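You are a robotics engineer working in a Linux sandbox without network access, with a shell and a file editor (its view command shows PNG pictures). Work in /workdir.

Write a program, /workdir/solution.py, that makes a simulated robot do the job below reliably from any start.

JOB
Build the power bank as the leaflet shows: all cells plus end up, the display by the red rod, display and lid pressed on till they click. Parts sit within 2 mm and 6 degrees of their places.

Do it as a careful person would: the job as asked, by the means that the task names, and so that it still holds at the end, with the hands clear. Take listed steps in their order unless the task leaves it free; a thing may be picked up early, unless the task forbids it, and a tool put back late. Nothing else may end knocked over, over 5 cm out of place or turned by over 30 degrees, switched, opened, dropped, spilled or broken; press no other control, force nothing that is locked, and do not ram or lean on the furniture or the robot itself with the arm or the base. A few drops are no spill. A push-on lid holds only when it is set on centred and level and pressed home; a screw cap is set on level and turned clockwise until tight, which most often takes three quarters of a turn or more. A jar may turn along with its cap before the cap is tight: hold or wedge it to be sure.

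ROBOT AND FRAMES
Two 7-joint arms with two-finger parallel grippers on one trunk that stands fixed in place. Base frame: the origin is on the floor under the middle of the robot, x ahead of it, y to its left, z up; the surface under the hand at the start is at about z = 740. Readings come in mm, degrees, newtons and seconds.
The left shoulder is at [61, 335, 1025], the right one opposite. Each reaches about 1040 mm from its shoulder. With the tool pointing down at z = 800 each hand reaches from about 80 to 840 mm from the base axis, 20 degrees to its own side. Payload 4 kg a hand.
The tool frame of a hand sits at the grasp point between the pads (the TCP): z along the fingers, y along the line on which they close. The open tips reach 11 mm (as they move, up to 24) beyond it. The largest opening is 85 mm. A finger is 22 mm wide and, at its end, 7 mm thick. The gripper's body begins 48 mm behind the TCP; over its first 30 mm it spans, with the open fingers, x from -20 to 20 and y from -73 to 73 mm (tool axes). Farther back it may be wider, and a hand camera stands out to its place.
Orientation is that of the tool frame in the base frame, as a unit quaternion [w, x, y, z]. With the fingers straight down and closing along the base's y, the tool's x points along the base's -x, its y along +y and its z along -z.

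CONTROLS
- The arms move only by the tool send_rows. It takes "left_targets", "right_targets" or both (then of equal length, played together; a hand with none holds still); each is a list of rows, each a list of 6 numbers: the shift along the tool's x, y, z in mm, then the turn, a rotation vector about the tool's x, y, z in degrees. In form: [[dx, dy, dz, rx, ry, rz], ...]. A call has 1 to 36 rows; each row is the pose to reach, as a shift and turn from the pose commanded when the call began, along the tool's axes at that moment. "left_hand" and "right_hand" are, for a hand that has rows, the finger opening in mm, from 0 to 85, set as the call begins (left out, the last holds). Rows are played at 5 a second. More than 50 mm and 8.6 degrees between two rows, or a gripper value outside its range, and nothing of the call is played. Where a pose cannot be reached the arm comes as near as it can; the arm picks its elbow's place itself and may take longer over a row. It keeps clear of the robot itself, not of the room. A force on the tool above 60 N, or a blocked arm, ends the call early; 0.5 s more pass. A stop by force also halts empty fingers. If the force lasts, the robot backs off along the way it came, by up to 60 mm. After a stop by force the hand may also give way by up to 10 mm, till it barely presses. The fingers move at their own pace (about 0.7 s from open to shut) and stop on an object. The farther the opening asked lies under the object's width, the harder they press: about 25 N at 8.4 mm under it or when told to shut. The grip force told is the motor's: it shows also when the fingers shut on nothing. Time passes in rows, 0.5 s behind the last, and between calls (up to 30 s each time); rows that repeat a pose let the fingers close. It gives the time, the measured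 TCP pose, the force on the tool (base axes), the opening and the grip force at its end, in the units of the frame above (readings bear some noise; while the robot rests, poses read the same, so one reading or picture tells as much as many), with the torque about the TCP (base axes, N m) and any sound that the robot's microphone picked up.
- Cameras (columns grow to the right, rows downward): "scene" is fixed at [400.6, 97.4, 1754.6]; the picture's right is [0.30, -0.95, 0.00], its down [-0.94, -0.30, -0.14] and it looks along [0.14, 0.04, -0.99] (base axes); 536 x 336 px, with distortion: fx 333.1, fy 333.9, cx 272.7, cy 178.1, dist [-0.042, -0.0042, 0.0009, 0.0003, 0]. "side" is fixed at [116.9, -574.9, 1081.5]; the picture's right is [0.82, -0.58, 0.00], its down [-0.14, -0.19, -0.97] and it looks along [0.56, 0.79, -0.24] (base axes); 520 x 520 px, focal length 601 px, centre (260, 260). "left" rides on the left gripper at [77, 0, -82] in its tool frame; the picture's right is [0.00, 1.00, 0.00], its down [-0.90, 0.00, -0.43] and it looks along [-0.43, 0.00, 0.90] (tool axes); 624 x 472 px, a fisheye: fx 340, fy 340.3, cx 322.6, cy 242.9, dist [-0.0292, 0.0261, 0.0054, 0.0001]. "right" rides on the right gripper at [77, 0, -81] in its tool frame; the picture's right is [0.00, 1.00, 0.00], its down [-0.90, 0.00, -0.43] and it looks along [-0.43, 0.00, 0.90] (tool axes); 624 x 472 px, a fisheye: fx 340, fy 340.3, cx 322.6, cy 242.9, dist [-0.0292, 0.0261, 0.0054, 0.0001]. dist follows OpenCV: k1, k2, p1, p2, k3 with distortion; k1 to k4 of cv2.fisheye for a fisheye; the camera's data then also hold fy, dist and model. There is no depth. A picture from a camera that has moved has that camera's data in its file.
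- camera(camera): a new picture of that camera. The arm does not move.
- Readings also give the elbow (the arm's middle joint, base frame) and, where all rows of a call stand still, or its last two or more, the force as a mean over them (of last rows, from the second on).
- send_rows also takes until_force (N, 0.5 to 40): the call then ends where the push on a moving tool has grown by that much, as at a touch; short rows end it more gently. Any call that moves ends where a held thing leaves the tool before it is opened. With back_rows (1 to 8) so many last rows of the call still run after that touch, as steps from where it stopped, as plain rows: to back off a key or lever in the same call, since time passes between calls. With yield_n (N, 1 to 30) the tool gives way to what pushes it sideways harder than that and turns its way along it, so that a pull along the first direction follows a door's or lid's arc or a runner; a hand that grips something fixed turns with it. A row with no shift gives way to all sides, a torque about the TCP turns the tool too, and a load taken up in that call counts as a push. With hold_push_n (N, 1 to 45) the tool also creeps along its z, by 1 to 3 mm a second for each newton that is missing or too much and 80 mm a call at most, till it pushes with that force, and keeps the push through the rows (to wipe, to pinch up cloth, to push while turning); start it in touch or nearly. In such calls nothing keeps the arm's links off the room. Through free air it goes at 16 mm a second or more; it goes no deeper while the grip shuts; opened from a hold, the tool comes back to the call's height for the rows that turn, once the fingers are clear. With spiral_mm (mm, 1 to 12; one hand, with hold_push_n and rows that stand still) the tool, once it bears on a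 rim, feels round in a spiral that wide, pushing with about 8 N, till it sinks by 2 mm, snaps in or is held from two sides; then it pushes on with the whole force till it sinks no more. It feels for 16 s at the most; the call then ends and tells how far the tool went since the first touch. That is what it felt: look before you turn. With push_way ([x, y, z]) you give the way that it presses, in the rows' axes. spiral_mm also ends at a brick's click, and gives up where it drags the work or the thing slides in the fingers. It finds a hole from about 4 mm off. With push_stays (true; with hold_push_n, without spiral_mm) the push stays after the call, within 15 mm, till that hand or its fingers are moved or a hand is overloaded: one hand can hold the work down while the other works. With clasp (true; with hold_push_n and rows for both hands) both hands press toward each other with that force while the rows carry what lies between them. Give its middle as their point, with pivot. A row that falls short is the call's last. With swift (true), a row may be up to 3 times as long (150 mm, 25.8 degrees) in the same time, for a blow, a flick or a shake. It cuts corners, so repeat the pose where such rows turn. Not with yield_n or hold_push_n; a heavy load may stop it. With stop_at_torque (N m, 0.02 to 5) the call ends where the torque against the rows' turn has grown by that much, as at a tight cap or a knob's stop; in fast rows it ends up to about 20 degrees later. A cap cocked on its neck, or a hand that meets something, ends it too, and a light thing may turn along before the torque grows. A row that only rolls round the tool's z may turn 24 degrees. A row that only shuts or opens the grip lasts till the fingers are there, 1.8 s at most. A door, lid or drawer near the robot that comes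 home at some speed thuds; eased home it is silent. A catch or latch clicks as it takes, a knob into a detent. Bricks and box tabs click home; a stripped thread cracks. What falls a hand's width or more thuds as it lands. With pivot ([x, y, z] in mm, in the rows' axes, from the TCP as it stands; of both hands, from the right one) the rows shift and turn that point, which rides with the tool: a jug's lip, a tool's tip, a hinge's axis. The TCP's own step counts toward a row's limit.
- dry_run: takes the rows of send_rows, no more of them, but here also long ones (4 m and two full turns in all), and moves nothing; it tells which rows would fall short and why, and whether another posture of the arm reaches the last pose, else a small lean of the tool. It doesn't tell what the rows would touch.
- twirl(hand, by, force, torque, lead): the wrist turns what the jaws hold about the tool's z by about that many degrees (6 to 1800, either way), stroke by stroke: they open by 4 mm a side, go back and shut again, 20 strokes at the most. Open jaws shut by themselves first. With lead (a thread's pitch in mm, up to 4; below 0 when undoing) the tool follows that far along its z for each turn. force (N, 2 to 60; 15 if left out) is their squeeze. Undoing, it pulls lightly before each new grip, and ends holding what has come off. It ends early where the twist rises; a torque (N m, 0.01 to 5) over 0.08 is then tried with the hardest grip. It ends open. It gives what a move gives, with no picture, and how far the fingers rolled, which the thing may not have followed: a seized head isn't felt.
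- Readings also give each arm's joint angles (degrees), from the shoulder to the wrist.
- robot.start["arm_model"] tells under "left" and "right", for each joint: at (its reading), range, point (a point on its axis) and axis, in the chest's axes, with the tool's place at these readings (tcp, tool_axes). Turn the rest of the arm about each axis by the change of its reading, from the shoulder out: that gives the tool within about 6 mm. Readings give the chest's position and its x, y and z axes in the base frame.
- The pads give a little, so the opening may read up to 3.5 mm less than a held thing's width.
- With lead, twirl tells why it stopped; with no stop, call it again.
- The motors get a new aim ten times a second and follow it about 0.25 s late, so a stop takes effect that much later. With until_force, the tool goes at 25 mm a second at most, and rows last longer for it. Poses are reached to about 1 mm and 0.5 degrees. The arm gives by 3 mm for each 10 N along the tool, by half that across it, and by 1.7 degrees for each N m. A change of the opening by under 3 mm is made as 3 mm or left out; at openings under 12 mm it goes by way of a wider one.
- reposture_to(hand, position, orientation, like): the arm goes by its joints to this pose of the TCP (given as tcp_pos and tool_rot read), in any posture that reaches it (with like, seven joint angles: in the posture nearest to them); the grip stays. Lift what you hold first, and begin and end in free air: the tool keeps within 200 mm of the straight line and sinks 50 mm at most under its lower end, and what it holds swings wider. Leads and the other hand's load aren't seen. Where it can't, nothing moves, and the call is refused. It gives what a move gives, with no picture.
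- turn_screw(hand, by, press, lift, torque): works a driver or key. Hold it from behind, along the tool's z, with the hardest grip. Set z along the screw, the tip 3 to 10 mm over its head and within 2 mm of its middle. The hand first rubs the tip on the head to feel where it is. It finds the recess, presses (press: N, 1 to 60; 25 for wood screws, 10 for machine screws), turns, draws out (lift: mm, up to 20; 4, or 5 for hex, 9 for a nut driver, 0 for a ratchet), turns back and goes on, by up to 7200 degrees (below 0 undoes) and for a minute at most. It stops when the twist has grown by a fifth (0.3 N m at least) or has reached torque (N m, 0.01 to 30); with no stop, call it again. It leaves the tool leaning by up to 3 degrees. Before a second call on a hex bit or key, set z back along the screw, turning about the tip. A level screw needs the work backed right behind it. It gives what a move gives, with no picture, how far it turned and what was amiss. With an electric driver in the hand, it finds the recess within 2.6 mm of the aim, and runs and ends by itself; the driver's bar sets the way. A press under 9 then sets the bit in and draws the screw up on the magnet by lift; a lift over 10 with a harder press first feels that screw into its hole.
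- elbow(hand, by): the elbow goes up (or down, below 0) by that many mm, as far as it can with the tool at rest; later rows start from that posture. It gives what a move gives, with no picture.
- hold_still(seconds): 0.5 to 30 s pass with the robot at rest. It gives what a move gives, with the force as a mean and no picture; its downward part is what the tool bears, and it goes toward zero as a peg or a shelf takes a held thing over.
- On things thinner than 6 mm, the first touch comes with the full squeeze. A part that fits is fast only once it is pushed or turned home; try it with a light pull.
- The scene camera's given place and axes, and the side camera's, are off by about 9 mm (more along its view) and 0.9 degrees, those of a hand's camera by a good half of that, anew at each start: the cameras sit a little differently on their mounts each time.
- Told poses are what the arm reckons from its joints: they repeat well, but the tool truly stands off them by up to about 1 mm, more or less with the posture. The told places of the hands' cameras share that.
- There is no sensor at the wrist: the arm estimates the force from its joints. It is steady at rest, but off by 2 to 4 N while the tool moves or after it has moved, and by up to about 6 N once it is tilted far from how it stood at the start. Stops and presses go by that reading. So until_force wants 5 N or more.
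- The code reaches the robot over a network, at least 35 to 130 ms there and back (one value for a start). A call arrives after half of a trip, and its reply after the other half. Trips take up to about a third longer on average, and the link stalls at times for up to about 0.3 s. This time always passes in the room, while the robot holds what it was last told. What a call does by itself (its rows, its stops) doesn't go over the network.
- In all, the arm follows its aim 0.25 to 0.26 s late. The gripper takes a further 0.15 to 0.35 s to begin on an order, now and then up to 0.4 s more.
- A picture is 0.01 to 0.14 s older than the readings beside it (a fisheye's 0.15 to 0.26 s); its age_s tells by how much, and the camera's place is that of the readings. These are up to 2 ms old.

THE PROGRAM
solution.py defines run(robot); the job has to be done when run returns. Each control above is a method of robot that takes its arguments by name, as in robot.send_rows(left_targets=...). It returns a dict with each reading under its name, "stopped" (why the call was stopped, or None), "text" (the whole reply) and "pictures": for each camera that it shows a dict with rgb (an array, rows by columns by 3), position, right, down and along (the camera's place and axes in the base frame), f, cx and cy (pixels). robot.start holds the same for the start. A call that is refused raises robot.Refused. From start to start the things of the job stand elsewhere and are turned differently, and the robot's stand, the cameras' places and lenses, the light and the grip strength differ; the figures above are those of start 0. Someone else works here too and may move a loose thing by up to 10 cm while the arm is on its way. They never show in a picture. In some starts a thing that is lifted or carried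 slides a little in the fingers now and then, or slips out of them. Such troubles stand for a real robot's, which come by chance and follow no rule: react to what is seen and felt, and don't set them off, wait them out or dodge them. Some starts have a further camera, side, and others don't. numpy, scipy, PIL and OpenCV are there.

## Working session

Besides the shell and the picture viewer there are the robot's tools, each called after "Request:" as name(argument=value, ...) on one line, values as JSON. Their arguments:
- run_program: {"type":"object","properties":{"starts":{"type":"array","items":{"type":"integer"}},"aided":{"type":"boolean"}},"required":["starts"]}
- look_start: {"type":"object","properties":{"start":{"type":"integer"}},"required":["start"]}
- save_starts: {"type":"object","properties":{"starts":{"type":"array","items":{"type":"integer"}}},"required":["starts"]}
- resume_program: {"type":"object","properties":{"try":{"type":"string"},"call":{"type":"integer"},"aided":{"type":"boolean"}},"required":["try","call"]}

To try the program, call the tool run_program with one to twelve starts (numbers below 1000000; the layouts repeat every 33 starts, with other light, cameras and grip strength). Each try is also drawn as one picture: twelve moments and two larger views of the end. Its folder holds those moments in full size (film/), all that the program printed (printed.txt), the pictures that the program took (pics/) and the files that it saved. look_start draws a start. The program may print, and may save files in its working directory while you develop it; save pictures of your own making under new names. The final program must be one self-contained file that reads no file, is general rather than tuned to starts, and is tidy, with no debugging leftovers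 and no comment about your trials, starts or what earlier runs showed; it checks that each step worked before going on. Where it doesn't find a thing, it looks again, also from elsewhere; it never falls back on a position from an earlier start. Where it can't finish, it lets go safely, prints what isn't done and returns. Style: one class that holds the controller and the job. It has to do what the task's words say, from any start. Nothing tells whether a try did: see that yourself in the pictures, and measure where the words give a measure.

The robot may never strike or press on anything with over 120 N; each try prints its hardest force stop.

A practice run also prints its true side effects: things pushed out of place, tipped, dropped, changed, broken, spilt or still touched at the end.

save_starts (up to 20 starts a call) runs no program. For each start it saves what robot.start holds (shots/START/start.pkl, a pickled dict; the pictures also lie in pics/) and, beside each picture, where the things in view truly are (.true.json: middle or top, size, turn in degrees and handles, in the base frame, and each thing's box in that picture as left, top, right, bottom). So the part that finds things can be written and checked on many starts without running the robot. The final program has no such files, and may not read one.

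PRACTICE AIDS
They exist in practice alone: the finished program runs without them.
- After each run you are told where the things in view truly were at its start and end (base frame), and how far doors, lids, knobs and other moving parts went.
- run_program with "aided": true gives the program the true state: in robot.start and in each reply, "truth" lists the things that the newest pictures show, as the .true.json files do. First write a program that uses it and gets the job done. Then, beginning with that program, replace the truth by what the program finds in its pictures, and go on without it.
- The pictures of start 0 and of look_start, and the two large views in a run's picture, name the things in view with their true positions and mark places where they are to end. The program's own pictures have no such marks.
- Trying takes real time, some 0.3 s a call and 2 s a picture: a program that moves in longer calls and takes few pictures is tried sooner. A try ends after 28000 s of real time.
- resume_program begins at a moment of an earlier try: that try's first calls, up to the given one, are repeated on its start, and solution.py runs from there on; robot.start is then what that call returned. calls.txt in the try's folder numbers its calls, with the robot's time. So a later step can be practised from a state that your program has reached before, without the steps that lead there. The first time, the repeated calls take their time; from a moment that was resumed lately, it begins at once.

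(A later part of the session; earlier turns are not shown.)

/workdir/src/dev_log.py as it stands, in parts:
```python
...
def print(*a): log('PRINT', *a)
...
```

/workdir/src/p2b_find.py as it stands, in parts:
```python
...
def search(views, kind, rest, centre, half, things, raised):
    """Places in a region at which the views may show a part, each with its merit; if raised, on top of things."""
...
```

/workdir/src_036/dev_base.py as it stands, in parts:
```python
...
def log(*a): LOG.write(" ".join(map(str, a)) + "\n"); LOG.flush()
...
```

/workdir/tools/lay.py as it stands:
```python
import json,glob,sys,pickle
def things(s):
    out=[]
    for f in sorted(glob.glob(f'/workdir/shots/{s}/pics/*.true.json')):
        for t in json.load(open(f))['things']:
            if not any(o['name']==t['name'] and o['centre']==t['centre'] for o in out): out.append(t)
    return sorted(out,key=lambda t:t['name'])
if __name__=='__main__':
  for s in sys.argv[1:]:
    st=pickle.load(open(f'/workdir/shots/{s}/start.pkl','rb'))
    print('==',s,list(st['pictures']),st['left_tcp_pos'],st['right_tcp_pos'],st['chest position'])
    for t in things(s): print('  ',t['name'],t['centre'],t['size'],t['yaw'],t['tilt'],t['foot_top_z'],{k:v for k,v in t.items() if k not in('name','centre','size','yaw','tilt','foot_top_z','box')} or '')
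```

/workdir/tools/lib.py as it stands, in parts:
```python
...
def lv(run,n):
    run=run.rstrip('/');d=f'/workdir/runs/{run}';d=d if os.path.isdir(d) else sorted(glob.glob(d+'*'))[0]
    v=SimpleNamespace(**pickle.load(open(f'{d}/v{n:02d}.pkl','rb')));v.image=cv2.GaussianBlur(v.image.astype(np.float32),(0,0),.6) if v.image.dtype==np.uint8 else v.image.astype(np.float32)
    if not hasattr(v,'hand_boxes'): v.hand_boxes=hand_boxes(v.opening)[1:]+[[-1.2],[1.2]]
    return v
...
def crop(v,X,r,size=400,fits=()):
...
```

```bash
cd /workdir/runs; grep -vE "fit |view |^  mv.* load None$" 040_start411/log.txt | sed -E 's/ +/ /g' | cut -c1-170 | awk '/^STOCK/{s=1;print;next} s&&/^ (cell)/{print;next} s&&/^ [a-z]+ ?[a-z]* (True|False)/{next} {s=0;print}' | sed -n '8,110p'
```

```text
 cell True [215.25 -5.16 -10.56 0. -0.11 -0.18] sc 0.56 st 0.01 m 1.20
 cell True [ 178.92 -113.72 -16.48 -0. 0.04 0.23] sc 0.63 st 0.01 m 1.14
PLAN 0 spring board call 62 ('spring board', 'right', (0, 0, 0, 0), 0, 'cost 0.0', 'direct') 0s
 REVIEW spring board True [214.75 110.11 -3.57 0.04 0. 0.02] sc 0.65 st 0.01
 HAND spring board [ 0.42 -0.09 0.55 -0.06 -0.45 -0.14] 
 mv r call 75 t 142 [ 213.92 110.93 32.66 -179.86] e [ 0.83 0.83 -0.47] F [-0.9, 2.1, -1.8] o 22.1 load [213.91 110.78 12.88 -0. -0.28 -0.22]
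 HAND spring board [ 0.03 -0.01 -0.1 -0.08 -0.11 -0.01] 
 mv r call 80 t 156 [ 0.23 0.41 28.36 -179.94] e [-0.24 0.34 -0.93] 6 F [0.5, 0.6, 3.4] o 22.1 load [ 0.14 0.36 8.48 -0.09 -0.07 0.03]
 LOWER spring board (np.float64(1.0), 0, 0) True
 SEATED spring board True
PLAN 1 grey holder call 86 ('grey holder', 'left', (0, 0, 0, 0), 0, 'cost 0.5', 'direct') 0s
 REVIEW grey holder True [-214.97 69.57 -10.78 -0. 0.09 0.01] sc 0.84 st 0.05
 HAND grey holder [ 0.16 -0.01 0.33 0.04 -0.07 -0.2 ] 
 HAND grey holder [ 0.01 0.01 -0.03 0.02 -0.11 0. ] 
 mv l call 105 t 200 [ -0.82 0.07 34.57 -179.77] e [-0.06 0.41 -1.58] 6 F [-1.7, 2.2, 2.5] o 24.0 load [ 0.18 -0.05 5.91 0.03 -0.1 -0.19]
 LOWER grey holder (np.float64(1.0), 0, 0) True
 SEATED grey holder True
PLAN 2 cell call 111 ('cell', 'left', (0, 0, 0, 0), 0, 'cost 0.0', 'direct') 0s
 REVIEW cell True [215.48 -4.41 -10.51 -0. 0.03 0.04] sc 0.58 st 0.04
 HAND cell [0.22 0.06 0.09 0.09 0.12 0. ] 
 HAND cell [ 0.26 0.25 0.07 0.26 -0.2 0. ] 
 mv l call 130 t 238 [-52.22 -0.59 89.87 179.66] e [-0.19 -0.29 0.26] 9 F [-0.1, 0.1, -0.6] o 17.9 load [-51.45 -0.54 30.76 -0.33 -0.17 0.11]
 mv l call 131 t 242 [-52.12 -0.49 68.97 179.66] e [-0.29 -0.2 -2.55] 6 F [-1.4, 1.9, 3.0] o 17.9 load [-51.35 -0.44 9.86 -0.33 -0.17 0.11]
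 LOWER cell (np.float64(-1.0), 0, 0) True
 SEATED cell True
PLAN 3 cell call 137 ('cell', 'left', (0, 0, 0, 0), 0, 'cost 0.0', 'direct') 0s
 REVIEW cell True [215.52 -59.81 -10.48 -0. -0.03 -0.22] sc 0.62 st 0.03
 HAND cell [ 0.27 0.03 0.17 -0.06 0.06 0. ] 
PRINT Setback: the cell slipped out of the fingers
STOCK 58s
 cell True [270.18 -4.95 -10.55 0. -0.02 -0.22] sc 0.63 st 0.01 m 1.27
 cell True [281.23 -41.22 -10.48 -0. 0.21 -0.03] sc 0.60 st 0.02 m 1.19
 cell True [159.94 -5.17 -10.71 -0. 0.17 -0.24] sc 0.55 st 0.02 m 1.18
 cell True [ 178.9 -113.65 -16.47 -0. 0.06 0.21] sc 0.62 st 0.01 m 1.14
PLAN 3 cell call 179 ('cell', 'right', (0, 0, 0, 0), 0, 'cost 0.0', 'direct') 0s
 REVIEW cell True [281.26 -41.33 -10.44 -0. 0.13 -0.16] sc 0.71 st 0.08
 HAND cell [ 0.07 -0. -0.03 0.23 0.09 -0. ] 
 HAND cell [-0.11 0.24 -0.11 0.27 0.23 0. ] 
 mv r call 197 t 362 [ -31.27 0.88 90.26 -179.78] e [-0.58 0.55 -0.07] 9 F [0.6, 2.4, -0.1] o 18.4 load [-30.38 0.62 31.03 0.22 -0.17 0.01]
 mv r call 198 t 366 [ -31.77 0.37 68.46 -179.78] e [-0.09 0.03 -1.97] 6 F [1.0, 3.7, 4.7] o 18.4 load [-30.97 0.03 9.22 0.22 -0.09 -0.07]
 LOWER cell (np.float64(-1.0), 0, 0) True
 SEATED cell True
STOCK 37s
 cell True [159.87 -4.97 -10.68 -0. 0.15 -0.21] sc 0.58 st 0.02 m 1.21
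 cell True [269.99 -4.51 -10.66 0. 0.1 0. ] sc 0.56 st 0.01 m 1.18
 cell True [ 178.89 -113.67 -16.49 -0. -0.07 0.22] sc 0.61 st 0.01 m 1.14
 cell False [ 63.29 96.99 -1.27 168.95 89.9 -0.89] sc 0.41 st 0.11 m 0.93
PLAN 4 cell call 229 ('cell', 'left', (0, 0, 0, 0), 0, 'cost 0.0', 'direct') 0s
 REVIEW cell True [ 179.28 -113.25 -16.49 0. 0.03 0.5 ] sc 0.61 st 0.00
 HAND cell [-0.17 0.07 -0.13 -0.01 0.02 -0. ] 
PRINT Setback: the cell slipped out of the fingers
STOCK 44s
 cell True [269.9 -5.08 -10.54 -0. 0.11 -0.27] sc 0.61 st 0.01 m 1.24
 cell True [160.14 -5.07 -10.72 -0. 0.04 -0.11] sc 0.57 st 0.01 m 1.19
 cell False [ 82.95 -81.16 -1.97 -173.47 89.91 2.53] sc 0.72 st 0.01 m 1.43
 cell False [ -1.62 108.45 -1.32 168.76 89.88 179.09] sc 0.42 st 0.11 m 0.93
PLAN 4 cell call 271 ('cell', 'right', (0, 0, 0, 0), 0, 'cost 0.0', 'direct') 0s
 REVIEW cell True [159.77 -5.17 -10.77 -0. 0.04 -0.27] sc 0.76 st 0.03
 HAND cell [-0.04 -0.02 -0.04 -0.04 0.06 -0. ] 
 mv r call 286 t 542 [-10.51 -55.1 151.56 179.98] e [ 0.24 -0.09 0.62] F [-0.5, -0.6, -0.9] o 17.9 load [-10.71 -55.29 92.38 -0.02 0.06 -0.2 ]
 HAND cell [-0.22 -0.21 -0.71 -0.2 0.45 0. ] 
 mv r call 290 t 548 [ -9.87 0.3 90.76 179.9 ] e [-0.73 0.12 0.18] 9 F [0.8, 2.0, 0.2] o 17.9 load [-9.77 0.57 30.87 -0.1 0.03 0.25]
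 mv r call 291 t 551 [-10.97 0.2 68.06 179.9 ] e [ 0.36 0.02 -0.83] 6 F [-0.8, 1.5, 2.0] o 17.9 load [-10.96 0.39 8.17 -0.1 0.11 0.17]
 LOWER cell (np.float64(-1.0), 0, 0) True
 SEATED cell True
PLAN 5 cell call 297 ('cell', 'right', (0, 0, 0, 0), 0, 'cost 0.0', 'direct') 0s
 REVIEW cell True [269.95 -4.72 -10.57 -0. 0.12 -0.34] sc 0.71 st 0.03
 HAND cell [ 0.2 -0.06 0.11 -0.11 0.06 -0. ] 
 mv r call 312 t 584 [ 10.29 -55.28 152.36 179.74] e [-0.14 -0.22 -0.14] F [1.3, 1.0, -0.1] o 17.9 load [ 10.73 -55.26 93.14 -0.26 -0.18 -0.03]
 HAND cell [-0.33 -0.2 -0.86 -0.16 0.62 -0. ] 
 mv r call 316 t 590 [ 9.93 0.22 91.06 -179.78] e [-0.4 -0.04 -0. ] 9 F [0.1, 1.9, 1.4] o 17.9 load [10.56 0.05 30.98 0.22 -0.05 -0.19]
 mv r call 317 t 593 [ 9.53 0.12 68.46 -179.78] e [-0.02 -0.13 -1.11] 6 F [-1.7, 1.3, 1.6] o 17.9 load [10.16 -0.05 8.38 0.22 -0.05 -0.19]
 LOWER cell (np.float64(-1.0), 0, 0) True
 SEATED cell True
PLAN 6 cell call 323 ('cell', 'left', (0, 0, -45, 0), 0, 'cost 17.2', ('detour', array([-180. , 100. , -10.5, 0. , 0. , 0. ]))) 26s
 REVIEW cell True [ 82.93 -81.42 -1.49 -176.15 89.95 0.17] sc 0.81 st 0.01
STOCK 2s
 cell False [ -1.62 108.45 -1.32 168.76 89.88 179.09] sc 0.42 st 0.11 m 0.93
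STOCK 1s
 cell True [ 90.86 -82.87 -10.51 0. 0.08 0.19] sc 0.59 st 0.00 m 0.97
 REVIEW cell False [ 82.93 -81.42 -1.49 -176.15 89.95 0.17] sc 0.81 st 0.01
PLAN 6 cell call 337 ('cell', 'left', (0, 0, 0, 0), 0, 'cost 0.0', 'direct') 0s
STOCK 3s
 cell False [ 79.97 -83.34 -1.49 -178.29 89.97 177.83] sc 0.63 st 0.03 m 0.98
 REVIEW cell False [ 90.86 -82.87 -10.51 0. 0.08 0.19] sc 0.59 st 0.00
PLAN 6 cell call 340 ('cell', 'left', (2, 0, 0, 0), 0, 'cost 25.2', ('detour', array([-292.5, 100. , -1.4, 180. , -90. , 0. ]))) 35s
 REVIEW cell True [ 80.82 -83.21 -1.38 -175.97 90. 179.84] sc 0.62 st 0.02
 HAND cell [-0.29 -0.1 0.11 -0.41 0.15 -0. ] 
 HAND cell [-0.18 -0.01 -0.08 0.28 0.31 0. ] 
 mv l call 358 t 716 [-259.44 100.36 50.07 0.23] e [ 0.57 -0.39 0.18] F [0.4, 0.4, -1.1] o 17.9 load [-291.94 100.4 28.43 -80.06 -89.84 -99.84]
 mv l call 359 t 717 [-259.74 100.06 29.87 0.23] e [ 0.27 -0.09 0.38] 9 F [-0.7, 1.0, -0.9] o 17.9 load [-292.24 100.1 8.23 -80.06 -89.84 -99.84]
 mv l call 360 t 719 [-260.14 100.16 20.47 0.23] e [-0.14 -0.19 -1.21] 6 F [0.5, 0.4, 2.5] o 17.9 load [-292.61 100.17 -1.22 -122.89 -89.9 -57.01]
PLAN 6 cell call 363 ('cell', 'left', (0, 0, -45, 0), 0, 'cost 16.2', ('detour', array([-180. , 100. , -10.5, 0. , 0. , 0. ]))) 27s
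 REVIEW cell True [-227.95 100.16 -1.47 -179.93 89.99 -0.29] sc 0.79 st 0.01
PLAN 6 cell call 366 ('cell', 'left', (2, 0, 0, 0), 0, 'cost 25.2', ('detour', array([-292.5, 100. , -1.4, 180. , -90. , 0. ]))) 48s
 REVIEW cell True [-227.96 99.95 -1.45 -179.83 90. 0.2 ] sc 0.69 st 0.01
 HAND cell [-0.09 0.18 -0.33 0.01 0.12 -0. ] 
 mv l call 382 t 813 [-259.44 100.16 49.87 0.07] e [-0.09 0.02 0.37] F [-0.6, 1.8, -1.8] o 17.9 load [-292.63 99.9 28.3 35.1 -89.86 144.98]
 HAND cell [-0.06 -0.09 -0.01 0.19 0.05 0. ] 
 mv l call 385 t 815 [-259.44 100.06 49.77 0.07] e [-0.12 -0.07 0.5 ] F [-0.6, 1.7, -1.8] o 17.9 load [-292.64 99.89 28.14 48.67 -89.89 131.59]
 mv l call 386 t 816 [-259.44 100.16 29.67 0.07] e [-0.12 -0.17 0.6 ] 9 F [0.8, 0.6, -1.1] o 17.9 load [-292.64 99.99 8.04 48.67 -89.89 131.59]
 mv l call 387 t 818 [-259.24 100.06 20.07 0.07] e [ 0.08 -0.07 -0.8 ] 6 F [-1.5, 0.7, 2.2] o 17.9 load [-292.44 99.89 -1.56 48.67 -89.89 131.59]
PLAN 6 cell call 390 ('cell', 'left', (0, 0, -45, 0), 0, 'cost 16.2', ('detour', array([-180. , 100. , -10.5, 0. , 0. , 0. ]))) 26s
```

```bash
cd /workdir/runs; awk '/^PLAN 6 cell call 323/{f=1} /^PLAN 6 cell call 340/{f=0} f' 040_start411/log.txt | sed -E 's/ +/ /g' | cut -c1-170 | head -40; echo; awk '/^PLAN 6 cell call 363/{f=1} /^PLAN 6 cell call 366/{f=0} f' 040_start411/log.txt | sed -E 's/ +/ /g' | cut -c1-170 | head; grep -E "^PLAN|^PRINT|REVIEW" 040_start411/log.txt | sed -E 's/ +/ /g' | cut -c1-150 | tail -n +28
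```

```text
PLAN 6 cell call 323 ('cell', 'left', (0, 0, -45, 0), 0, 'cost 17.2', ('detour', array([-180. , 100. , -10.5, 0. , 0. , 0. ]))) 26s
 view 79 t 635
 fit cell sc 0.81 n 221 pose [ 82.93 -81.42 -1.49 -176.15 89.95 0.17] d [ 0.09 0.25 0.03 0.33 -0.05 0. ]
 fit cell sc 0.80 n 221 pose [ 83.45 -81.38 -1.95 -172.48 89.93 3.83] d [-0.02 0.25 -0.47 0.32 0.03 0. ]
 REVIEW cell True [ 82.93 -81.42 -1.49 -176.15 89.95 0.17] sc 0.81 st 0.01
 mv l call 329 t 642 [ 23.49 -84.8 43.17 -176.34] e [-0.44 0.44 0.24] 9 F [0.3, 2.9, 1.3] o 32.3 load None
 view 80 t 643
 fit cell sc 0.16 n 219 pose [ 82.88 -81.22 -2.15 -176.07 89.97 0.27] d [ 0.66 -0.2 0.04 0.01 0.01 -0. ]
 view 81 t 644
 fit cell sc 0.17 n 219 pose [ 81.48 -81.19 -1.49 3.74 89.99 179.77] d [ 0.09 -0.33 1.42 -0.29 0.01 0. ]
 fit cell sc 0.17 n 219 pose [ 81.62 -81.19 -1.57 -176.14 89.96 -0.1 ] d [ 0.08 -0.31 1.29 -0.29 0. 0. ]
 fit cell sc 0.18 n 159 pose [ 13.88 -85.88 -1.72 -176.24 89.84 -179.73] d [ 0.2 0.01 -2.9 0.47 0.12 0. ]
STOCK 2s
 cell False [ -1.62 108.45 -1.32 168.76 89.88 179.09] sc 0.42 st 0.11 m 0.93
 view 82 t 654
 fit cell sc 0.27 n 161 pose [ 82.69 -81.69 -1.4 -176.22 89.99 -0.1 ] d [ 0. 0.25 0.25 -0.2 -0.01 0. ]
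 fit cell sc 0.26 n 161 pose [ 82.69 -81.69 -1.49 -176.16 89.94 -0.07] d [ 0. 0.25 0.26 -0.23 -0.01 -0. ]
STOCK 1s
 cell True [ 90.86 -82.87 -10.51 0. 0.08 0.19] sc 0.59 st 0.00 m 0.97
 REVIEW cell False [ 82.93 -81.42 -1.49 -176.15 89.95 0.17] sc 0.81 st 0.01
PLAN 6 cell call 337 ('cell', 'left', (0, 0, 0, 0), 0, 'cost 0.0', 'direct') 0s
 view 83 t 659
 fit cell sc 0.23 n 220 pose [ 90.67 -82.02 -10.5 -0. 0.01 -0.03] d [-0.19 0.85 -0. -0.03 0.01 -0. ]
 fit cell sc 0.23 n 220 pose [ 89.96 -82.38 -10.51 0. 0.06 0.16] d [-0.9 0.49 0. -0.03 -0.01 -0. ]
STOCK 3s
 cell False [ 79.97 -83.34 -1.49 -178.29 89.97 177.83] sc 0.63 st 0.03 m 0.98
 REVIEW cell False [ 90.86 -82.87 -10.51 0. 0.08 0.19] sc 0.59 st 0.00

PLAN 6 cell call 363 ('cell', 'left', (0, 0, -45, 0), 0, 'cost 16.2', ('detour', array([-180. , 100. , -10.5, 0. , 0. , 0. ]))) 27s
 view 88 t 754
 fit cell sc 0.66 n 221 pose [-292.81 99.76 -1.42 -179.77 89.98 179.85] d [ 0.02 -0.24 -0.31 -0.38 0.02 -0. ]
 fit cell sc 0.79 n 161 pose [-227.95 100.16 -1.47 -179.93 89.99 -0.29] d [ 0.02 0.02 0.14 0.02 0.01 -0. ]
 REVIEW cell True [-227.95 100.16 -1.47 -179.93 89.99 -0.29] sc 0.79 st 0.01
PLAN 6 cell call 366 ('cell', 'left', (2, 0, 0, 0), 0, 'cost 25.2', ('detour', array([-292.5, 100. , -1.4, 180. , -90. , 0. ]))) 48s
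 REVIEW cell True [-227.96 99.95 -1.45 -179.83 90. 0.2 ] sc 0.69 st 0.01
PLAN 6 cell call 390 ('cell', 'left', (0, 0, -45, 0), 0, 'cost 16.2', ('detour', array([-180. , 100. , -10.5, 0. , 0. , 0. ]))) 26s
 REVIEW cell True [-292.29 99.88 -1.46 0. 89.93 -0.01] sc 0.78 st 0.01
PLAN 6 cell call 413 ('cell', 'left', (0, 0, 0, 0), 0, 'cost 0.0', 'direct') 0s
 REVIEW cell True [-180.29 100.2 -10.52 0. -0.04 0.03] sc 0.65 st 0.04
PLAN 7 cell call 438 ('cell', 'left', (2, 0, 0, 0), 0, 'cost 31.9', ('detour', array([-237.02, 122.98, -1.4 , 45. , -90. , 0. ]))) 26s
 REVIEW cell False [ -1.62 108.45 -1.32 168.76 89.88 179.09] sc 0.42 st 0.11
PLAN 7 cell call 442 ('cell', 'left', (0, 0, -30, 0), 0, 'cost 8.4', 'direct') 0s
 REVIEW cell True [ 22.79 100.05 2.84 167.99 74.39 -0.84] sc 0.50 st 0.11
 REVIEW cell True [ 22.41 100.23 3.04 168. 74.36 -0.93] sc 0.51 st 0.11
PLAN 7 cell call 461 ('cell', 'left', (0, 0, -30, 0), 0, 'cost 12.4', 'direct') 0s
 REVIEW cell False [ 22.41 100.23 3.04 168. 74.36 -0.93] sc 0.51 st 0.11
PLAN 7 cell call 469 ('cell', 'left', (1, 3, -45, 0), 0, 'cost 19.2', ('detour', array([-180. , 100. , -10.5, 0. , 0. , 0. ]))) 1s
 REVIEW cell False [ 67.29 92.07 3.09 -11.04 90. 179.08] sc 0.48 st 0.10
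PLAN 7 cell call 477 ('cell', 'left', (0, 0, -30, 0), 0, 'cost 9.1', 'direct') 0s
 REVIEW cell True [ 34.6 97.82 -1.42 -11.96 90. 178.32] sc 0.53 st 0.08
PLAN 7 cell call 485 ('cell', 'left', (1, 3, -45, 0), 0, 'cost 21.4', ('detour', array([-180. , 100. , -10.5, 0. , 0. , 0. ]))) 1s
 REVIEW cell True [ 34.23 97.71 -1.41 -10.24 90. 179.96] sc 0.50 st 0.08
PRINT Setback: the fingers missed the cell
PLAN 7 cell call 579 ('cell', 'left', (0, 0, -45, 0), 0, 'cost 21.3', ('detour', array([-180. , 100. , -10.5, 0. , 0. , 0. ]))) 3s
 REVIEW cell True [ 39. 98.65 3.06 168.67 79.79 -1.9 ] sc 0.47 st 0.07
PRINT Setback: the fingers missed the cell
PLAN 7 cell call 673 ('cell', 'left', (0, 0, -30, 0), 0, 'cost 25.8', 'direct') 9s
 REVIEW cell True [ 37.7 99.18 -0.28 168.46 89.97 -1.88] sc 0.50 st 0.09
PLAN 7 cell call 681 ('cell', 'left', (0, 0, -45, 0), 0, 'cost 28.5', ('detour', array([-180. , 100. , -10.5, 0. , 0. , 0. ]))) 13s
 REVIEW cell True [ 37.18 96.25 -0.25 169.33 89.94 -0.91] sc 0.49 st 0.08
PRINT Setback: the fingers missed the cell
PLAN 7 cell call 775 ('cell', 'left', (0, 0, -30, 0), 0, 'cost 14.8', 'direct') 2s
 REVIEW cell True [ 37.31 98.05 -0.06 169.41 89.97 -0.94] sc 0.48 st 0.08
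PLAN 7 cell call 783 ('cell', 'left', (1, 3, -45, 0), 0, 'cost 25.3', ('detour', array([-180. , 100. , -10.5, 0. , 0. , 0. ]))) 2s
 REVIEW cell True [ 36.55 95.72 -0.01 169.86 89.95 -0.6 ] sc 0.55 st 0.07
PRINT Setback: the fingers missed the cell
PRINT Not fitted: cell
PRINT Not fitted: white holder
PRINT Not fitted: control board
PRINT Not fitted: display
PRINT Not fitted: button
PRINT Not fitted: sleeve
PRINT Not fitted: lid
```

```bash
cd /workdir/runs; grep -vE "fit |view |^  mv.* load None$" 040_start401/log.txt | sed -E 's/ +/ /g' | cut -c1-150 | awk '/^STOCK/{s=1;print;next} s&&/^ (cell)/{print;next} s&&/^ [a-z]+ ?[a-z]* (True|False)/{next} {s=0;print}' | grep -vE "^ (mv|HAND|LOWER|SEATED)" | sed -n '8,120p'
```

```text
 cell True [215.22 -60.17 -10.62 0. -0.09 -0.2 ] sc 0.61 st 0.02 m 1.21
 cell True [ 170.35 -114.8 -16.63 -0. -0.01 0.12] sc 0.71 st 0.02 m 1.18
PLAN 0 spring board call 62 ('spring board', 'right', (0, 18, -15, 0), 0, 'cost 3.0', 'direct') 0s
 REVIEW spring board True [215.2 110.27 -3.57 0.03 -0.03 0. ] sc 0.73 st 0.05
PLAN 1 grey holder call 86 ('sleeve', 'left', (0, 0, 0, 0), 0, 'cost 8.5', ('detour', array([-90. , 135. , -10.5, 0. , 0. , 0. ]))) 12s
 REVIEW sleeve True [-203.25 115.51 -10.98 174.06 -1.23 0.09] sc 0.76 st 0.01
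 REVIEW sleeve True [-201.84 117.17 -11.9 174.09 -0.38 -0.87] sc 0.71 st 0.01
PLAN 1 grey holder call 96 ('sleeve', 'left', (0, 0, 0, 0), 0, 'cost 7.0', ('detour', array([-90. , 135. , -10.5, 0. , 0. , 0. ]))) 11s
 REVIEW sleeve True [-197.36 117.77 -13.25 174.19 1.99 -1.91] sc 0.74 st 0.01
PLAN 1 grey holder call 119 ('grey holder', 'left', (0, 0, 0, 0), 0, 'cost 0.0', 'direct') 0s
STOCK 3s
 REVIEW grey holder False [-214.83 68.99 -10.9 0.01 -0.05 -0.02] sc 0.81 st 0.03
PLAN 1 grey holder call 122 ('grey holder', 'left', (0, 36, 0, 0), 0, 'cost 11.9', 'direct') 1s
 REVIEW grey holder True [-256.95 37.15 -10.61 3.05 -0.01 0.03] sc 0.94 st 0.04
PLAN 2 cell call 146 ('cell', 'left', (0, 0, 0, 0), 0, 'cost 0.0', 'direct') 0s
 REVIEW cell True [ 170.54 -113.95 -16.64 0. 0.07 0.39] sc 0.69 st 0.03
PLAN 3 cell call 171 ('cell', 'left', (0, 0, 0, 0), 0, 'cost 0.0', 'direct') 0s
 REVIEW cell True [270.04 -4.1 -10.88 -0. 0.1 -0.1 ] sc 0.74 st 0.02
PLAN 4 cell call 197 ('cell', 'left', (0, 0, 0, 0), 0, 'cost 0.0', 'direct') 0s
 REVIEW cell True [214.71 -4.09 -10.8 -0. -0.13 -0.05] sc 0.64 st 0.03
PLAN 5 cell call 222 ('cell', 'left', (0, 0, 0, 0), 0, 'cost 0.0', 'direct') 0s
 REVIEW cell True [215.37 -59. -10.54 -0. 0.01 -0. ] sc 0.73 st 0.03
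PLAN 6 cell call 248 ('cell', 'left', (0, 0, 0, 0), 0, 'cost 0.0', 'direct') 0s
 REVIEW cell True [159.96 -4.59 -10.87 -0. 0.07 -0.45] sc 0.77 st 0.03
PRINT Setback: the cell slipped out of the fingers
STOCK 62s
 cell True [336.08 -38.99 -10.47 0. -0.14 -0.2 ] sc 0.74 st 0.03 m 1.32
PLAN 6 cell call 290 ('cell', 'right', (0, 0, -15, 0), 0, 'cost 1.0', 'direct') 0s
STOCK 13s
 REVIEW cell True [336.51 -38.56 -10.45 0. -0.14 -0.18] sc 0.77 st 0.07
PRINT Setback: the cell slipped out of the fingers
STOCK 60s
 cell True [ 32.38 -55.46 -10.3 0. -0.06 0.06] sc 0.72 st 0.04 m 1.29
PLAN 6 cell call 335 ('cell', 'left', (0, 0, 0, 0), 0, 'cost 0.0', 'direct') 0s
 REVIEW cell True [ 32.31 -55.48 -10.49 0. 0.08 -0.11] sc 0.78 st 0.03
PRINT Setback: the cell slipped out of the fingers
STOCK 67s
 cell True [ 31.96 -56.52 -10.6 -0. 0.01 -0.27] sc 0.72 st 0.04 m 1.34
PLAN 6 cell call 377 ('cell', 'left', (0, 0, 0, 0), 0, 'cost 0.5', 'direct') 0s
 REVIEW cell True [ 32.25 -56.43 -10.47 0. -0.04 -0.14] sc 0.76 st 0.04
STOCK 65s
STOCK 39s
STOCK 56s
STOCK 35s
STOCK 60s
STOCK 42s
PLAN 7 cell call 554 None 0s
PRINT Setback: there is no way to take the cell
STOCK 58s
STOCK 36s
STOCK 47s
STOCK 20s
 cell False [ 353.37 78.21 1.28 -164.78 83.52 148.5 ] sc 0.39 st 0.10 m 0.88
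PLAN 7 cell call 657 ('cell', 'right', (2, -27, 0, 0), 0, 'cost 38.1', ('detour', array([ 57.5, 65. , -1.4, -90. , -75. , -90. ]))) 78s
 REVIEW cell True [ 354.77 77.37 2.61 -173.79 85.31 138.75] sc 0.43 st 0.10
PRINT Setback: the fingers missed the cell
STOCK 70s
STOCK 44s
STOCK 64s
STOCK 23s
 cell False [ 353.3 78.3 1.22 -154.02 83.82 159.3 ] sc 0.41 st 0.10 m 0.89
PLAN 7 cell call 771 ('cell', 'right', (3, 27, 0, 0), 0, 'cost 38.3', ('detour', array([57.5, 65. , -1.4, 90. , 75. , 90. ]))) 20s
STOCK 15s
STOCK 6s
 cell False [ 343.38 65.56 13.24 -132. 77.48 179.57] sc 0.51 st 0.10 m 0.89
 REVIEW cell False [ 353.3 78.3 1.22 -154.02 83.82 159.3 ] sc 0.41 st 0.10
PLAN 7 cell call 779 ('cell', 'right', (2, -27, 0, 0), 0, 'cost 34.4', ('detour', array([ 57.5, 65. , -1.4, -90. , -75. , -90. ]))) 19s
 REVIEW cell True [338.23 61.62 -7.36 48.13 89.99 0.26] sc 0.44 st 0.10
PLAN 7 cell call 782 ('control board', 'left', (0, 11, -15, 180), 0, 'cost 44.5', ('detour', array([-180. , 65. , -10.5, 135. , 0. , 0. ]))) 68s
 REVIEW control board True [359.04 84.25 -12.35 47.77 3.53 4.59] sc 0.89 st 0.02
PLAN 7 cell call 806 ('cell', 'right', (2, -27, 0, 0), 0, 'cost 30.3', ('detour', array([ 57.5, 65. , -1.4, -90. , -75. , -90. ]))) 9s
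STOCK 7s
STOCK 10s
STOCK 6s
 REVIEW cell False [338.23 61.62 -7.36 48.13 89.99 0.26] sc 0.44 st 0.10
STOCK 63s
STOCK 41s
STOCK 48s
 cell False [-188.86 72.97 11.64 -44.52 89.98 0.45] sc 0.46 st 0.11 m 0.84
PLAN 7 cell call 891 ('cell', 'left', (0, 0, -45, 0), 0, 'cost 22.6', ('detour', array([ 90. , 100. , -10.5, 180. , 0. , 0. ]))) 1s
STOCK 4s
 cell False [-56.06 17.63 -1.4 102.79 90. 1. ] sc 0.40 st 0.04 m 0.90
 REVIEW cell False [-188.86 72.97 11.64 -44.52 89.98 0.45] sc 0.46 st 0.11
PLAN 7 cell call 894 ('cell', 'left', (2, 0, 0, 0), 0, 'cost 26.2', ('detour', array([ 57.5, 65. , -1.4, 180. , -90. , 0. ]))) 36s
STOCK 3s
 cell False [ -4.63 -10.14 -1.49 -59.18 89.99 -0.9 ] sc 0.48 st 0.04 m 1.15
 REVIEW cell False [-56.06 17.63 -1.4 102.79 90. 1. ] sc 0.40 st 0.04
PLAN 7 cell call 897 ('cell', 'left', (0, 0, -45, 0), 0, 'cost 16.4', ('detour', array([ 90. , 100. , -10.5, 180. , 0. , 0. ]))) 2s
STOCK 4s
STOCK 5s
STOCK 2s
 cell False [ 147.81 -7.29 15.87 -155.98 73.99 -175.14] sc 0.63 st 0.02 m 1.02
 REVIEW cell False [ -4.63 -10.14 -1.49 -59.18 89.99 -0.9 ] sc 0.48 st 0.04
PLAN 7 cell call 906 ('cell', 'left', (2, 0, 0, 0), 0, 'cost 30.2', ('detour', array([ 67.02, 157.98, -1.4 , -135. , -75. , -90. ]))) 9s
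STOCK 8s
STOCK 5s
 cell False [156.58 -12.91 -1.73 72. 83.29 0.61] sc 0.46 st 0.03 m 0.86
 REVIEW cell False [ 147.81 -7.29 15.87 -155.98 73.99 -175.14] sc 0.63 st 0.02
PLAN 7 cell call 912 ('cell', 'left', (2, -9, 0, 0), 0, 'cost 26.6', ('detour', array([-282.98, 87.98, -1.4 , 135. , -90. , 0. ]))) 10s
STOCK 10s
 REVIEW cell True [ 156.35 -13.93 -1.4 -111.2 89.99 -179.29] sc 0.39 st 0.08
PRINT Setback: the fingers met something above the cell
PLAN 7 cell call 923 ('cell', 'left', (2, -18, 0, 0), 0, 'cost 28.8', ('detour', array([ 67.02, 157.98, -1.4 , -135. , -75. , -90. ]))) 9s
STOCK 9s
 REVIEW cell True [ 155.46 -13.64 -1.4 -112.44 90. -179.41] sc 0.44 st 0.02
PRINT Setback: the fingers met something above the cell
PRINT Not fitted: cell
PRINT Not fitted: white holder
PRINT Not fitted: control board
PRINT Not fitted: display
PRINT Not fitted: button
PRINT Not fitted: sleeve
PRINT Not fitted: lid
```

```bash
cd /workdir/tools; export OMP_NUM_THREADS=1; grep -nE "view|PLAN 6 cell call 2[49]|slipped|thud|STOCK" ../runs/040_start401/log.txt | awk '/PLAN 6 cell call 248/{f=1} f' | head -24 | cut -c1-170; awk '/^PLAN 6 cell call 248/{f=1} /^STOCK/{f=0} f' ../runs/040_start401/log.txt | grep "  mv" | cut -c1-200 | tail -5; cat > /tmp/v.py <<'E'
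from lib import *
ims=[]
for n in (79,80,81,82):
    v=lv('040_start411',n); ims.append(crop(v,np.array([50,-83,-1.]),150,440))
cv2.imwrite('/workdir/view/a.png',np.vstack([np.hstack(ims[:2]),np.hstack(ims[2:])])[...,::-1])
E
PYTHONPATH=. python3 /tmp/v.py
```

```text
337:PLAN 6 cell call 248 ('cell', 'left', (0, 0, 0, 0), 0, 'cost 0.0', 'direct') 0s
338:  view 57 t 452
344:  view 58 t 458
349:  view 59 t 464
353:PRINT Setback: the cell slipped out of the fingers
356:  view 60 t 475
357:  view 61 t 478
358:  view 62 t 482
359:  view 63 t 485
361:  view 64 t 493
362:  view 65 t 496
363:  view 66 t 499
364:  view 67 t 503
365:STOCK 62s
373:PLAN 6 cell call 290 ('cell', 'right', (0, 0, -15, 0), 0, 'cost 1.0', 'direct') 0s
374:  view 68 t 536
377:STOCK 13s
379:  view 69 t 554
384:  view 70 t 562
389:  view 71 t 568
393:PRINT Setback: the cell slipped out of the fingers
396:  view 72 t 582
397:  view 73 t 585
398:  view 74 t 589
  mv l call 258 t 463 [159.77  -4.12  48.49  30.08] e [-0.23 -0.14  0.03]    F [1.9, -1.2, 0.8] o 17.9  load None
  mv l call 262 t 467 [137.9  -12.79  90.29  56.21] e [-106.59   42.23   62.27]  STOP stopped in row 6 (left hand): the held thing left the tool; the commanded pose is now the measured one F [1.3, -2.
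  mv l call 263 t 468 [137.8  -12.69  90.19  56.21] e [ 0.03 -0.14  0.1 ]    F [1.5, -1.9, 0.8] o 9.9  load None
  mv l call 265 t 470 [138.   -12.59 140.49  56.21] e [ 0.25  0.01 -0.25]    F [2.6, 0.5, -0.8] o 9.9  load None
  mv r call 279 t 492 [136.82  70.21 194.43 120.78] e [-1.04 -1.46 -0.08]    F [-0.9, 2.7, -1.3] o 85.1  load NoneTraceback (most recent call last):
  File "/tmp/v.py", line 1, in <module>
    from lib import *
  File "/workdir/tools/lib.py", line 3, in <module>
    exec(src)
    ~~~~^^^^^
  File "<string>", line 10, in <module>
ModuleNotFoundError: No module named 'cv2'
```

View /workdir/view/a.png

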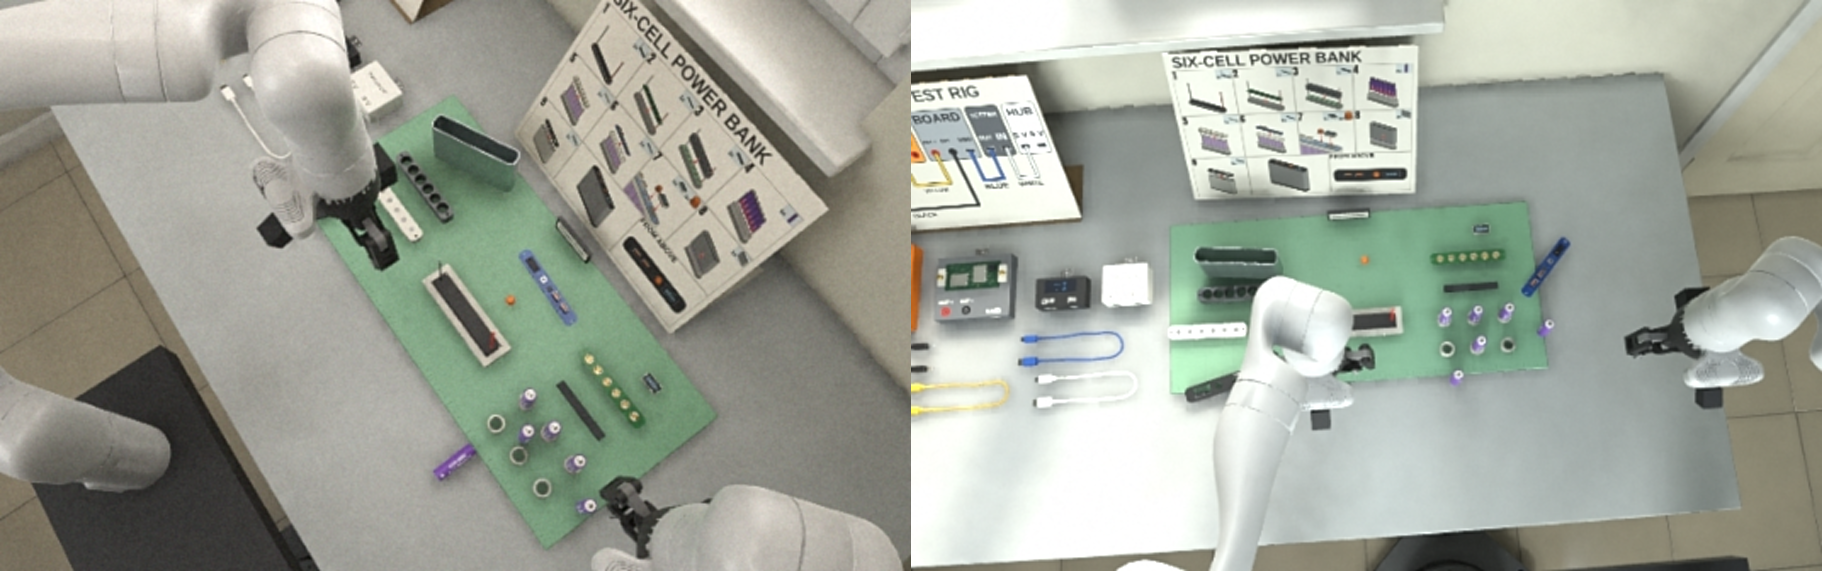

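```bash
cd /workdir/tools; export OMP_NUM_THREADS=1; cp /tmp/v.py v_.py; python3 v_.py; cat > v_.py <<'E'
from lib import *
ims=[]
for n in (60,63,64,67):
    v=lv('040_start401',n); ims.append(crop(v,np.array([165,0,20.]),70,440))
cv2.imwrite('/workdir/view/b.png',np.hstack(ims)[...,::-1])
E
python3 v_.py
```

```text
(no output)
```

View /workdir/view/a.png

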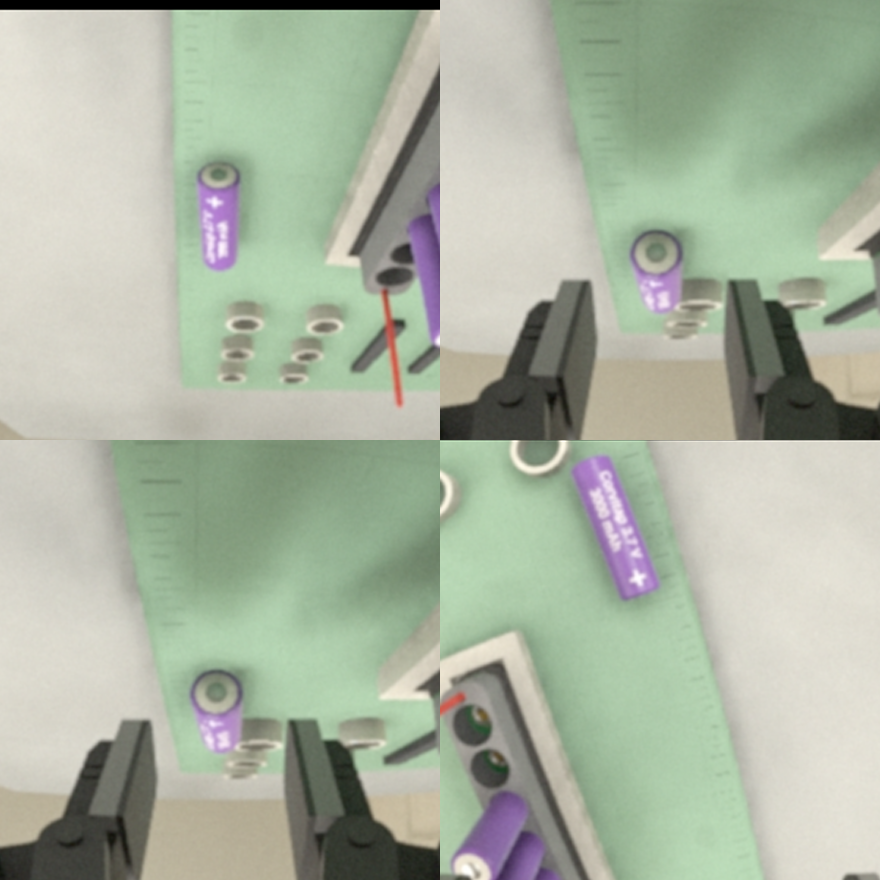

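View /workdir/view/b.png

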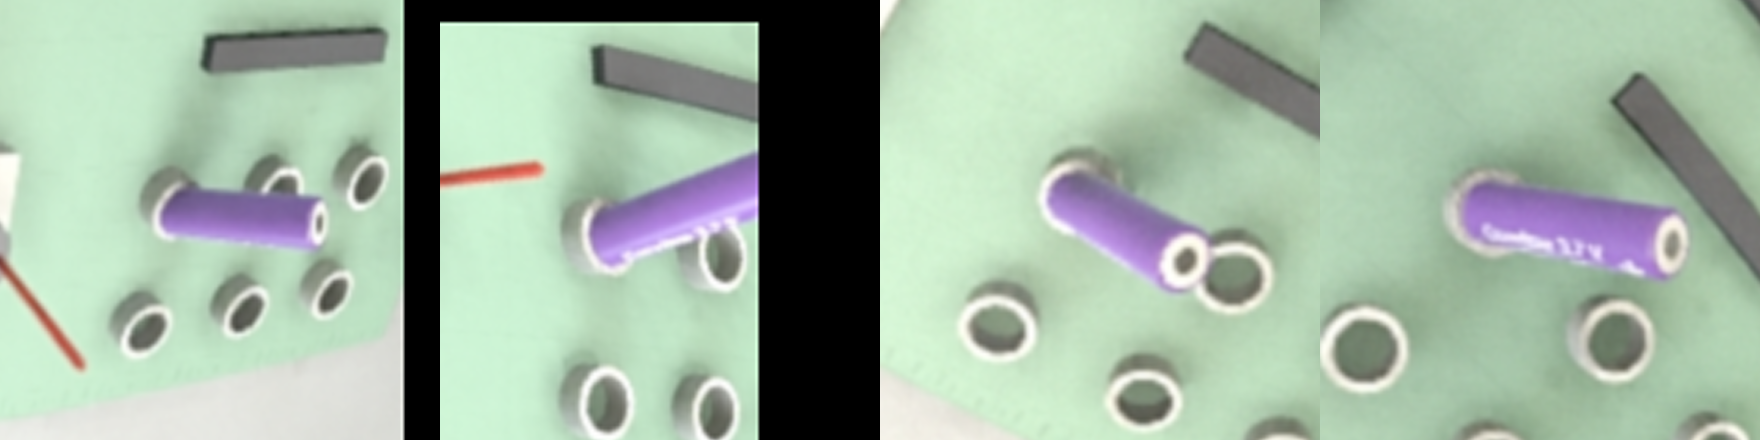

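```bash
cd /workdir/runs; cat > /tmp/slips.py <<'E'
import re,glob,sys
def nums(s): return [float(x) for x in re.findall(r'-?\d+\.?\d*',s)]
for d in sorted(g for p in sys.argv[1:] for g in glob.glob(p+'_start*')):
    L=open(d+'/log.txt').read().splitlines();last=None;out=[]
    for i,l in enumerate(L):
        if l.startswith('PLAN'): plan=l
        if 'REVIEW' in l and 'True' in l: src=nums(l.split('[')[1])[:2]
        if l.startswith('  mv'): last=l
        if 'slipped' in l:
            p=nums(last.split('[')[1])[:3];k=l.split('the ')[1].split(' slipped')[0]
            out.append(f"{k}({src[0]:.0f},{src[1]:.0f})->({p[0]:.0f},{p[1]:.0f},z{p[2]:.0f})")
    if out: print(d[:3],d[9:],'FAIL' if any('Not fitted' in l for l in L) else 'ok  ',' '.join(out))
E
python3 /tmp/slips.py 036 038 039 040
```

```text
036 334 FAIL cell(169,-107)->(162,-164,z138)
036 341 ok   cell(101,-29)->(-40,-50,z176)
036 344 ok   cell(229,-42)->(51,-50,z177) cell(326,-27)->(202,-37,z176) display(245,163)->(125,89,z137)
036 346 FAIL lid(-221,-100)->(-0,-39,z130)
036 347 ok   sleeve(-273,174)->(-227,155,z197)
036 350 ok   cell(160,-5)->(71,-27,z176)
038 334 ok   cell(198,-37)->(105,-45,z78)
038 344 ok   cell(178,-130)->(-53,-59,z114)
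038 346 ok   cell(148,-98)->(70,-83,z77) cell(215,-60)->(-52,-57,z160) button(319,87)->(13,58,z127)
038 347 ok   spring board(215,110)->(53,72,z136) cell(307,-9)->(209,-29,z77)
039 363 ok   cell(160,-5)->(108,-29,z100)
039 365 ok   cell(270,-60)->(-31,-55,z134)
039 366 ok   cell(202,-128)->(44,-83,z78) cell(215,-4)->(131,-22,z89) cell(-32,101)->(27,100,z57) white holder(-303,15)->(-1,55,z115) white holder(-3,55)->(-127,-81,z27) white holder(-180,-32)->(-163,-34,z44)
040 401 FAIL cell(160,-5)->(138,-13,z90) cell(337,-39)->(38,-56,z154) cell(32,-55)->(32,-55,z83)
040 411 FAIL cell(216,-60)->(137,-58,z90) cell(179,-113)->(52,-74,z78)
040 418 ok   lid(-234,-104)->(-99,-71,z77)
040 420 ok   button(93,126)->(59,92,z45)
040 423 ok   cell(215,-5)->(122,-30,z89) cell(235,-44)->(182,-24,z35)
```

```bash
cd /workdir/runs; cat ../src/dev_slip.py; cat ../tools/drop.py | head -40; grep -hE "REVIEW cell True|^    cell (True|False)" 03[689]_*/log.txt 040_start4{00,18,2*}/log.txt | python3 -c "
import sys,re,numpy as np
A={}
for l in sys.stdin:
    p=[float(x) for x in re.findall(r'-?\d+\.?\d*',l.split('[')[1].split(']')[0])]
    sc,st=map(float,re.search(r'sc (\S+) st (\S+)',l).groups())
    A.setdefault(('REV' in l,abs(p[4])>45),[]).append((sc,st))
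for k,v in A.items(): v=np.array(v);print(k,len(v),np.percentile(v[:,0],[0,2,10,50]),np.percentile(v[:,1],[50,90,98,100]))
"
```

```text
class Slip(Dev):
    mode = None; done = set()
    def fit_in(s, step, goal):
        k = len(s.built); s.mode = None
        if k not in s.done and s.rng.random() < (P_CELL if step.kind is CELL else P_OTHER):
            s.mode = s.rng.choice(MODES); s.done.add(k)
        s.phase = 0
        try: super().fit_in(step, goal)
        finally: s.mode = None
    def play(s, path, **o):
        if s.mode and s.load:
            s.phase += 1
            if (s.mode, s.phase) in (('travel', 1), ('check', 2), ('over', 3)):
                cut = int(s.rng.integers(2, max(3, len(path) - 2))) if s.mode == 'travel' else 0
                if cut: super().play(path[:cut], **o)
                name = s.load.kind.name; s.load = None; mode = s.mode; s.mode = None
                rest = path[cut:cut + 5] if mode == 'travel' else [s.arm.aim] * 3
                super().play(rest or path[-1:], **{s.hand + '_hand': min(85, s.opening + 12)})
                super().play([s.arm.aim] * 3)
                back = inv(s.arm.origin); at = s.tool[:2, 3]
                T = [(apply(back, t['centre']).round(), t['yaw'] + 90, t['tilt']) for t in s.robot.r.camera(camera='scene').get('truth') or [] if NAMES.get(t['name']) == name]
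                log('TESTSLIP', name, mode, 'call', s.robot.n, at.round(), sorted(T, key=lambda t: norm(t[0][:2] - at))[:1])
                raise RuntimeError(f'the {name} was let fall')
        return super().play(path, **o)
P_CELL, P_OTHER, MODES = 0.15, 0.7, ['travel', 'travel', 'check', 'check']
def run(robot):
    s = Slip(Tap(robot)); s.rng = np.random.default_rng(int(abs(robot.start['left_tcp_pos'][0]) * 10))
    try: s.build()
    except Exception:
        import traceback; log(traceback.format_exc()); _print(traceback.format_exc().splitlines()[-1][:150])
from pl import *
# planner on random landings: drop.py KIND REST N seed
kind=KINDS[sys.argv[1]];rest=kind.rests[int(sys.argv[2])];rng=np.random.default_rng(int(sys.argv[4]));n=0;fails=0
while n<int(sys.argv[3]):
    s=int(rng.integers(33));B=world(s);k=int(rng.choice([i for i,st in enumerate(STEPS) if st.kind is kind]))
    for st in STEPS[:k]:
        c=[p for p in B.loose if p.kind is st.kind];B.loose=without(B.loose,c[rng.integers(len(c))])
    B.built=STEPS[:k];c=[p for p in B.loose if p.kind is kind];p=c[rng.integers(len(c))];B.loose=without(B.loose,p)
    u=rng.random();xy=p.spot[:2,3]*u+np.array([0,40*rng.choice([-1,1])])*(1-u)+rng.normal(0,30,2);spot=frame((*xy,0),rng.uniform(0,360))
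    if len(sys.argv)>5: spot=frame((rng.normal(0,25),rng.choice([-1,1])*rng.uniform(33,55),0),rng.choice([0,180])+rng.normal(0,5));xy=spot[:2,3]
    th=B.surroundings(B.loose);G=[g for g in settled(spot,rest.foot,th) if clearance(g@rest.pose,(box_of(kind.body)+[[.3],[-.3]])[None],solids(th+GROUND))>-.1]
    if not G: continue
    g=min(G,key=lambda g:g[2,3]);q=placed(kind,rest,g)
    if kind is CELL and lean(g)>.5: continue
    gap=clearance(q.pose,box_of(kind.body)[None],solids(th))
    if gap>20 or (len(sys.argv)>5 and lean(g)>1): continue
    B.loose=[o for o in B.loose if o.kind is not kind or np.hypot(*(o.spot[:2,3]-xy))<0]+[q] if kind is not CELL else B.loose+[q]
    n+=1;t0=time.time();pl=B.plan_for(q,without(B.loose,q))
    if not pl:
        B2=[o for o in B.loose if o.kind is not kind or o is q];old=B.loose;B.loose=B2;pl=B.choose(STEPS[k]);B.loose=old;tag='(later)'
    else: tag=''
    fails+=not pl
    print(s,k,show(g).round(),'gap %.0f'%gap,tag,pl and (pl.part.kind.name,d(pl),round(pl.cost),pl.moved and pl.moved.rest.upright or ''),'%.0fs'%(time.time()-t0),flush=True)
print('fails',fails,n)
(False, False) 341 [0.41 0.48 0.53 0.61] [0.02 0.04 0.05 0.13]
(False, True) 27 [0.4    0.4052 0.512  0.69  ] [0.01   0.132  0.1548 0.16  ]
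(True, False) 239 [0.5  0.59 0.63 0.71] [0.02   0.04   0.0524 0.07  ]
(True, True) 42 [0.41  0.533 0.602 0.735] [0.02   0.039  0.0698 0.16  ]
```

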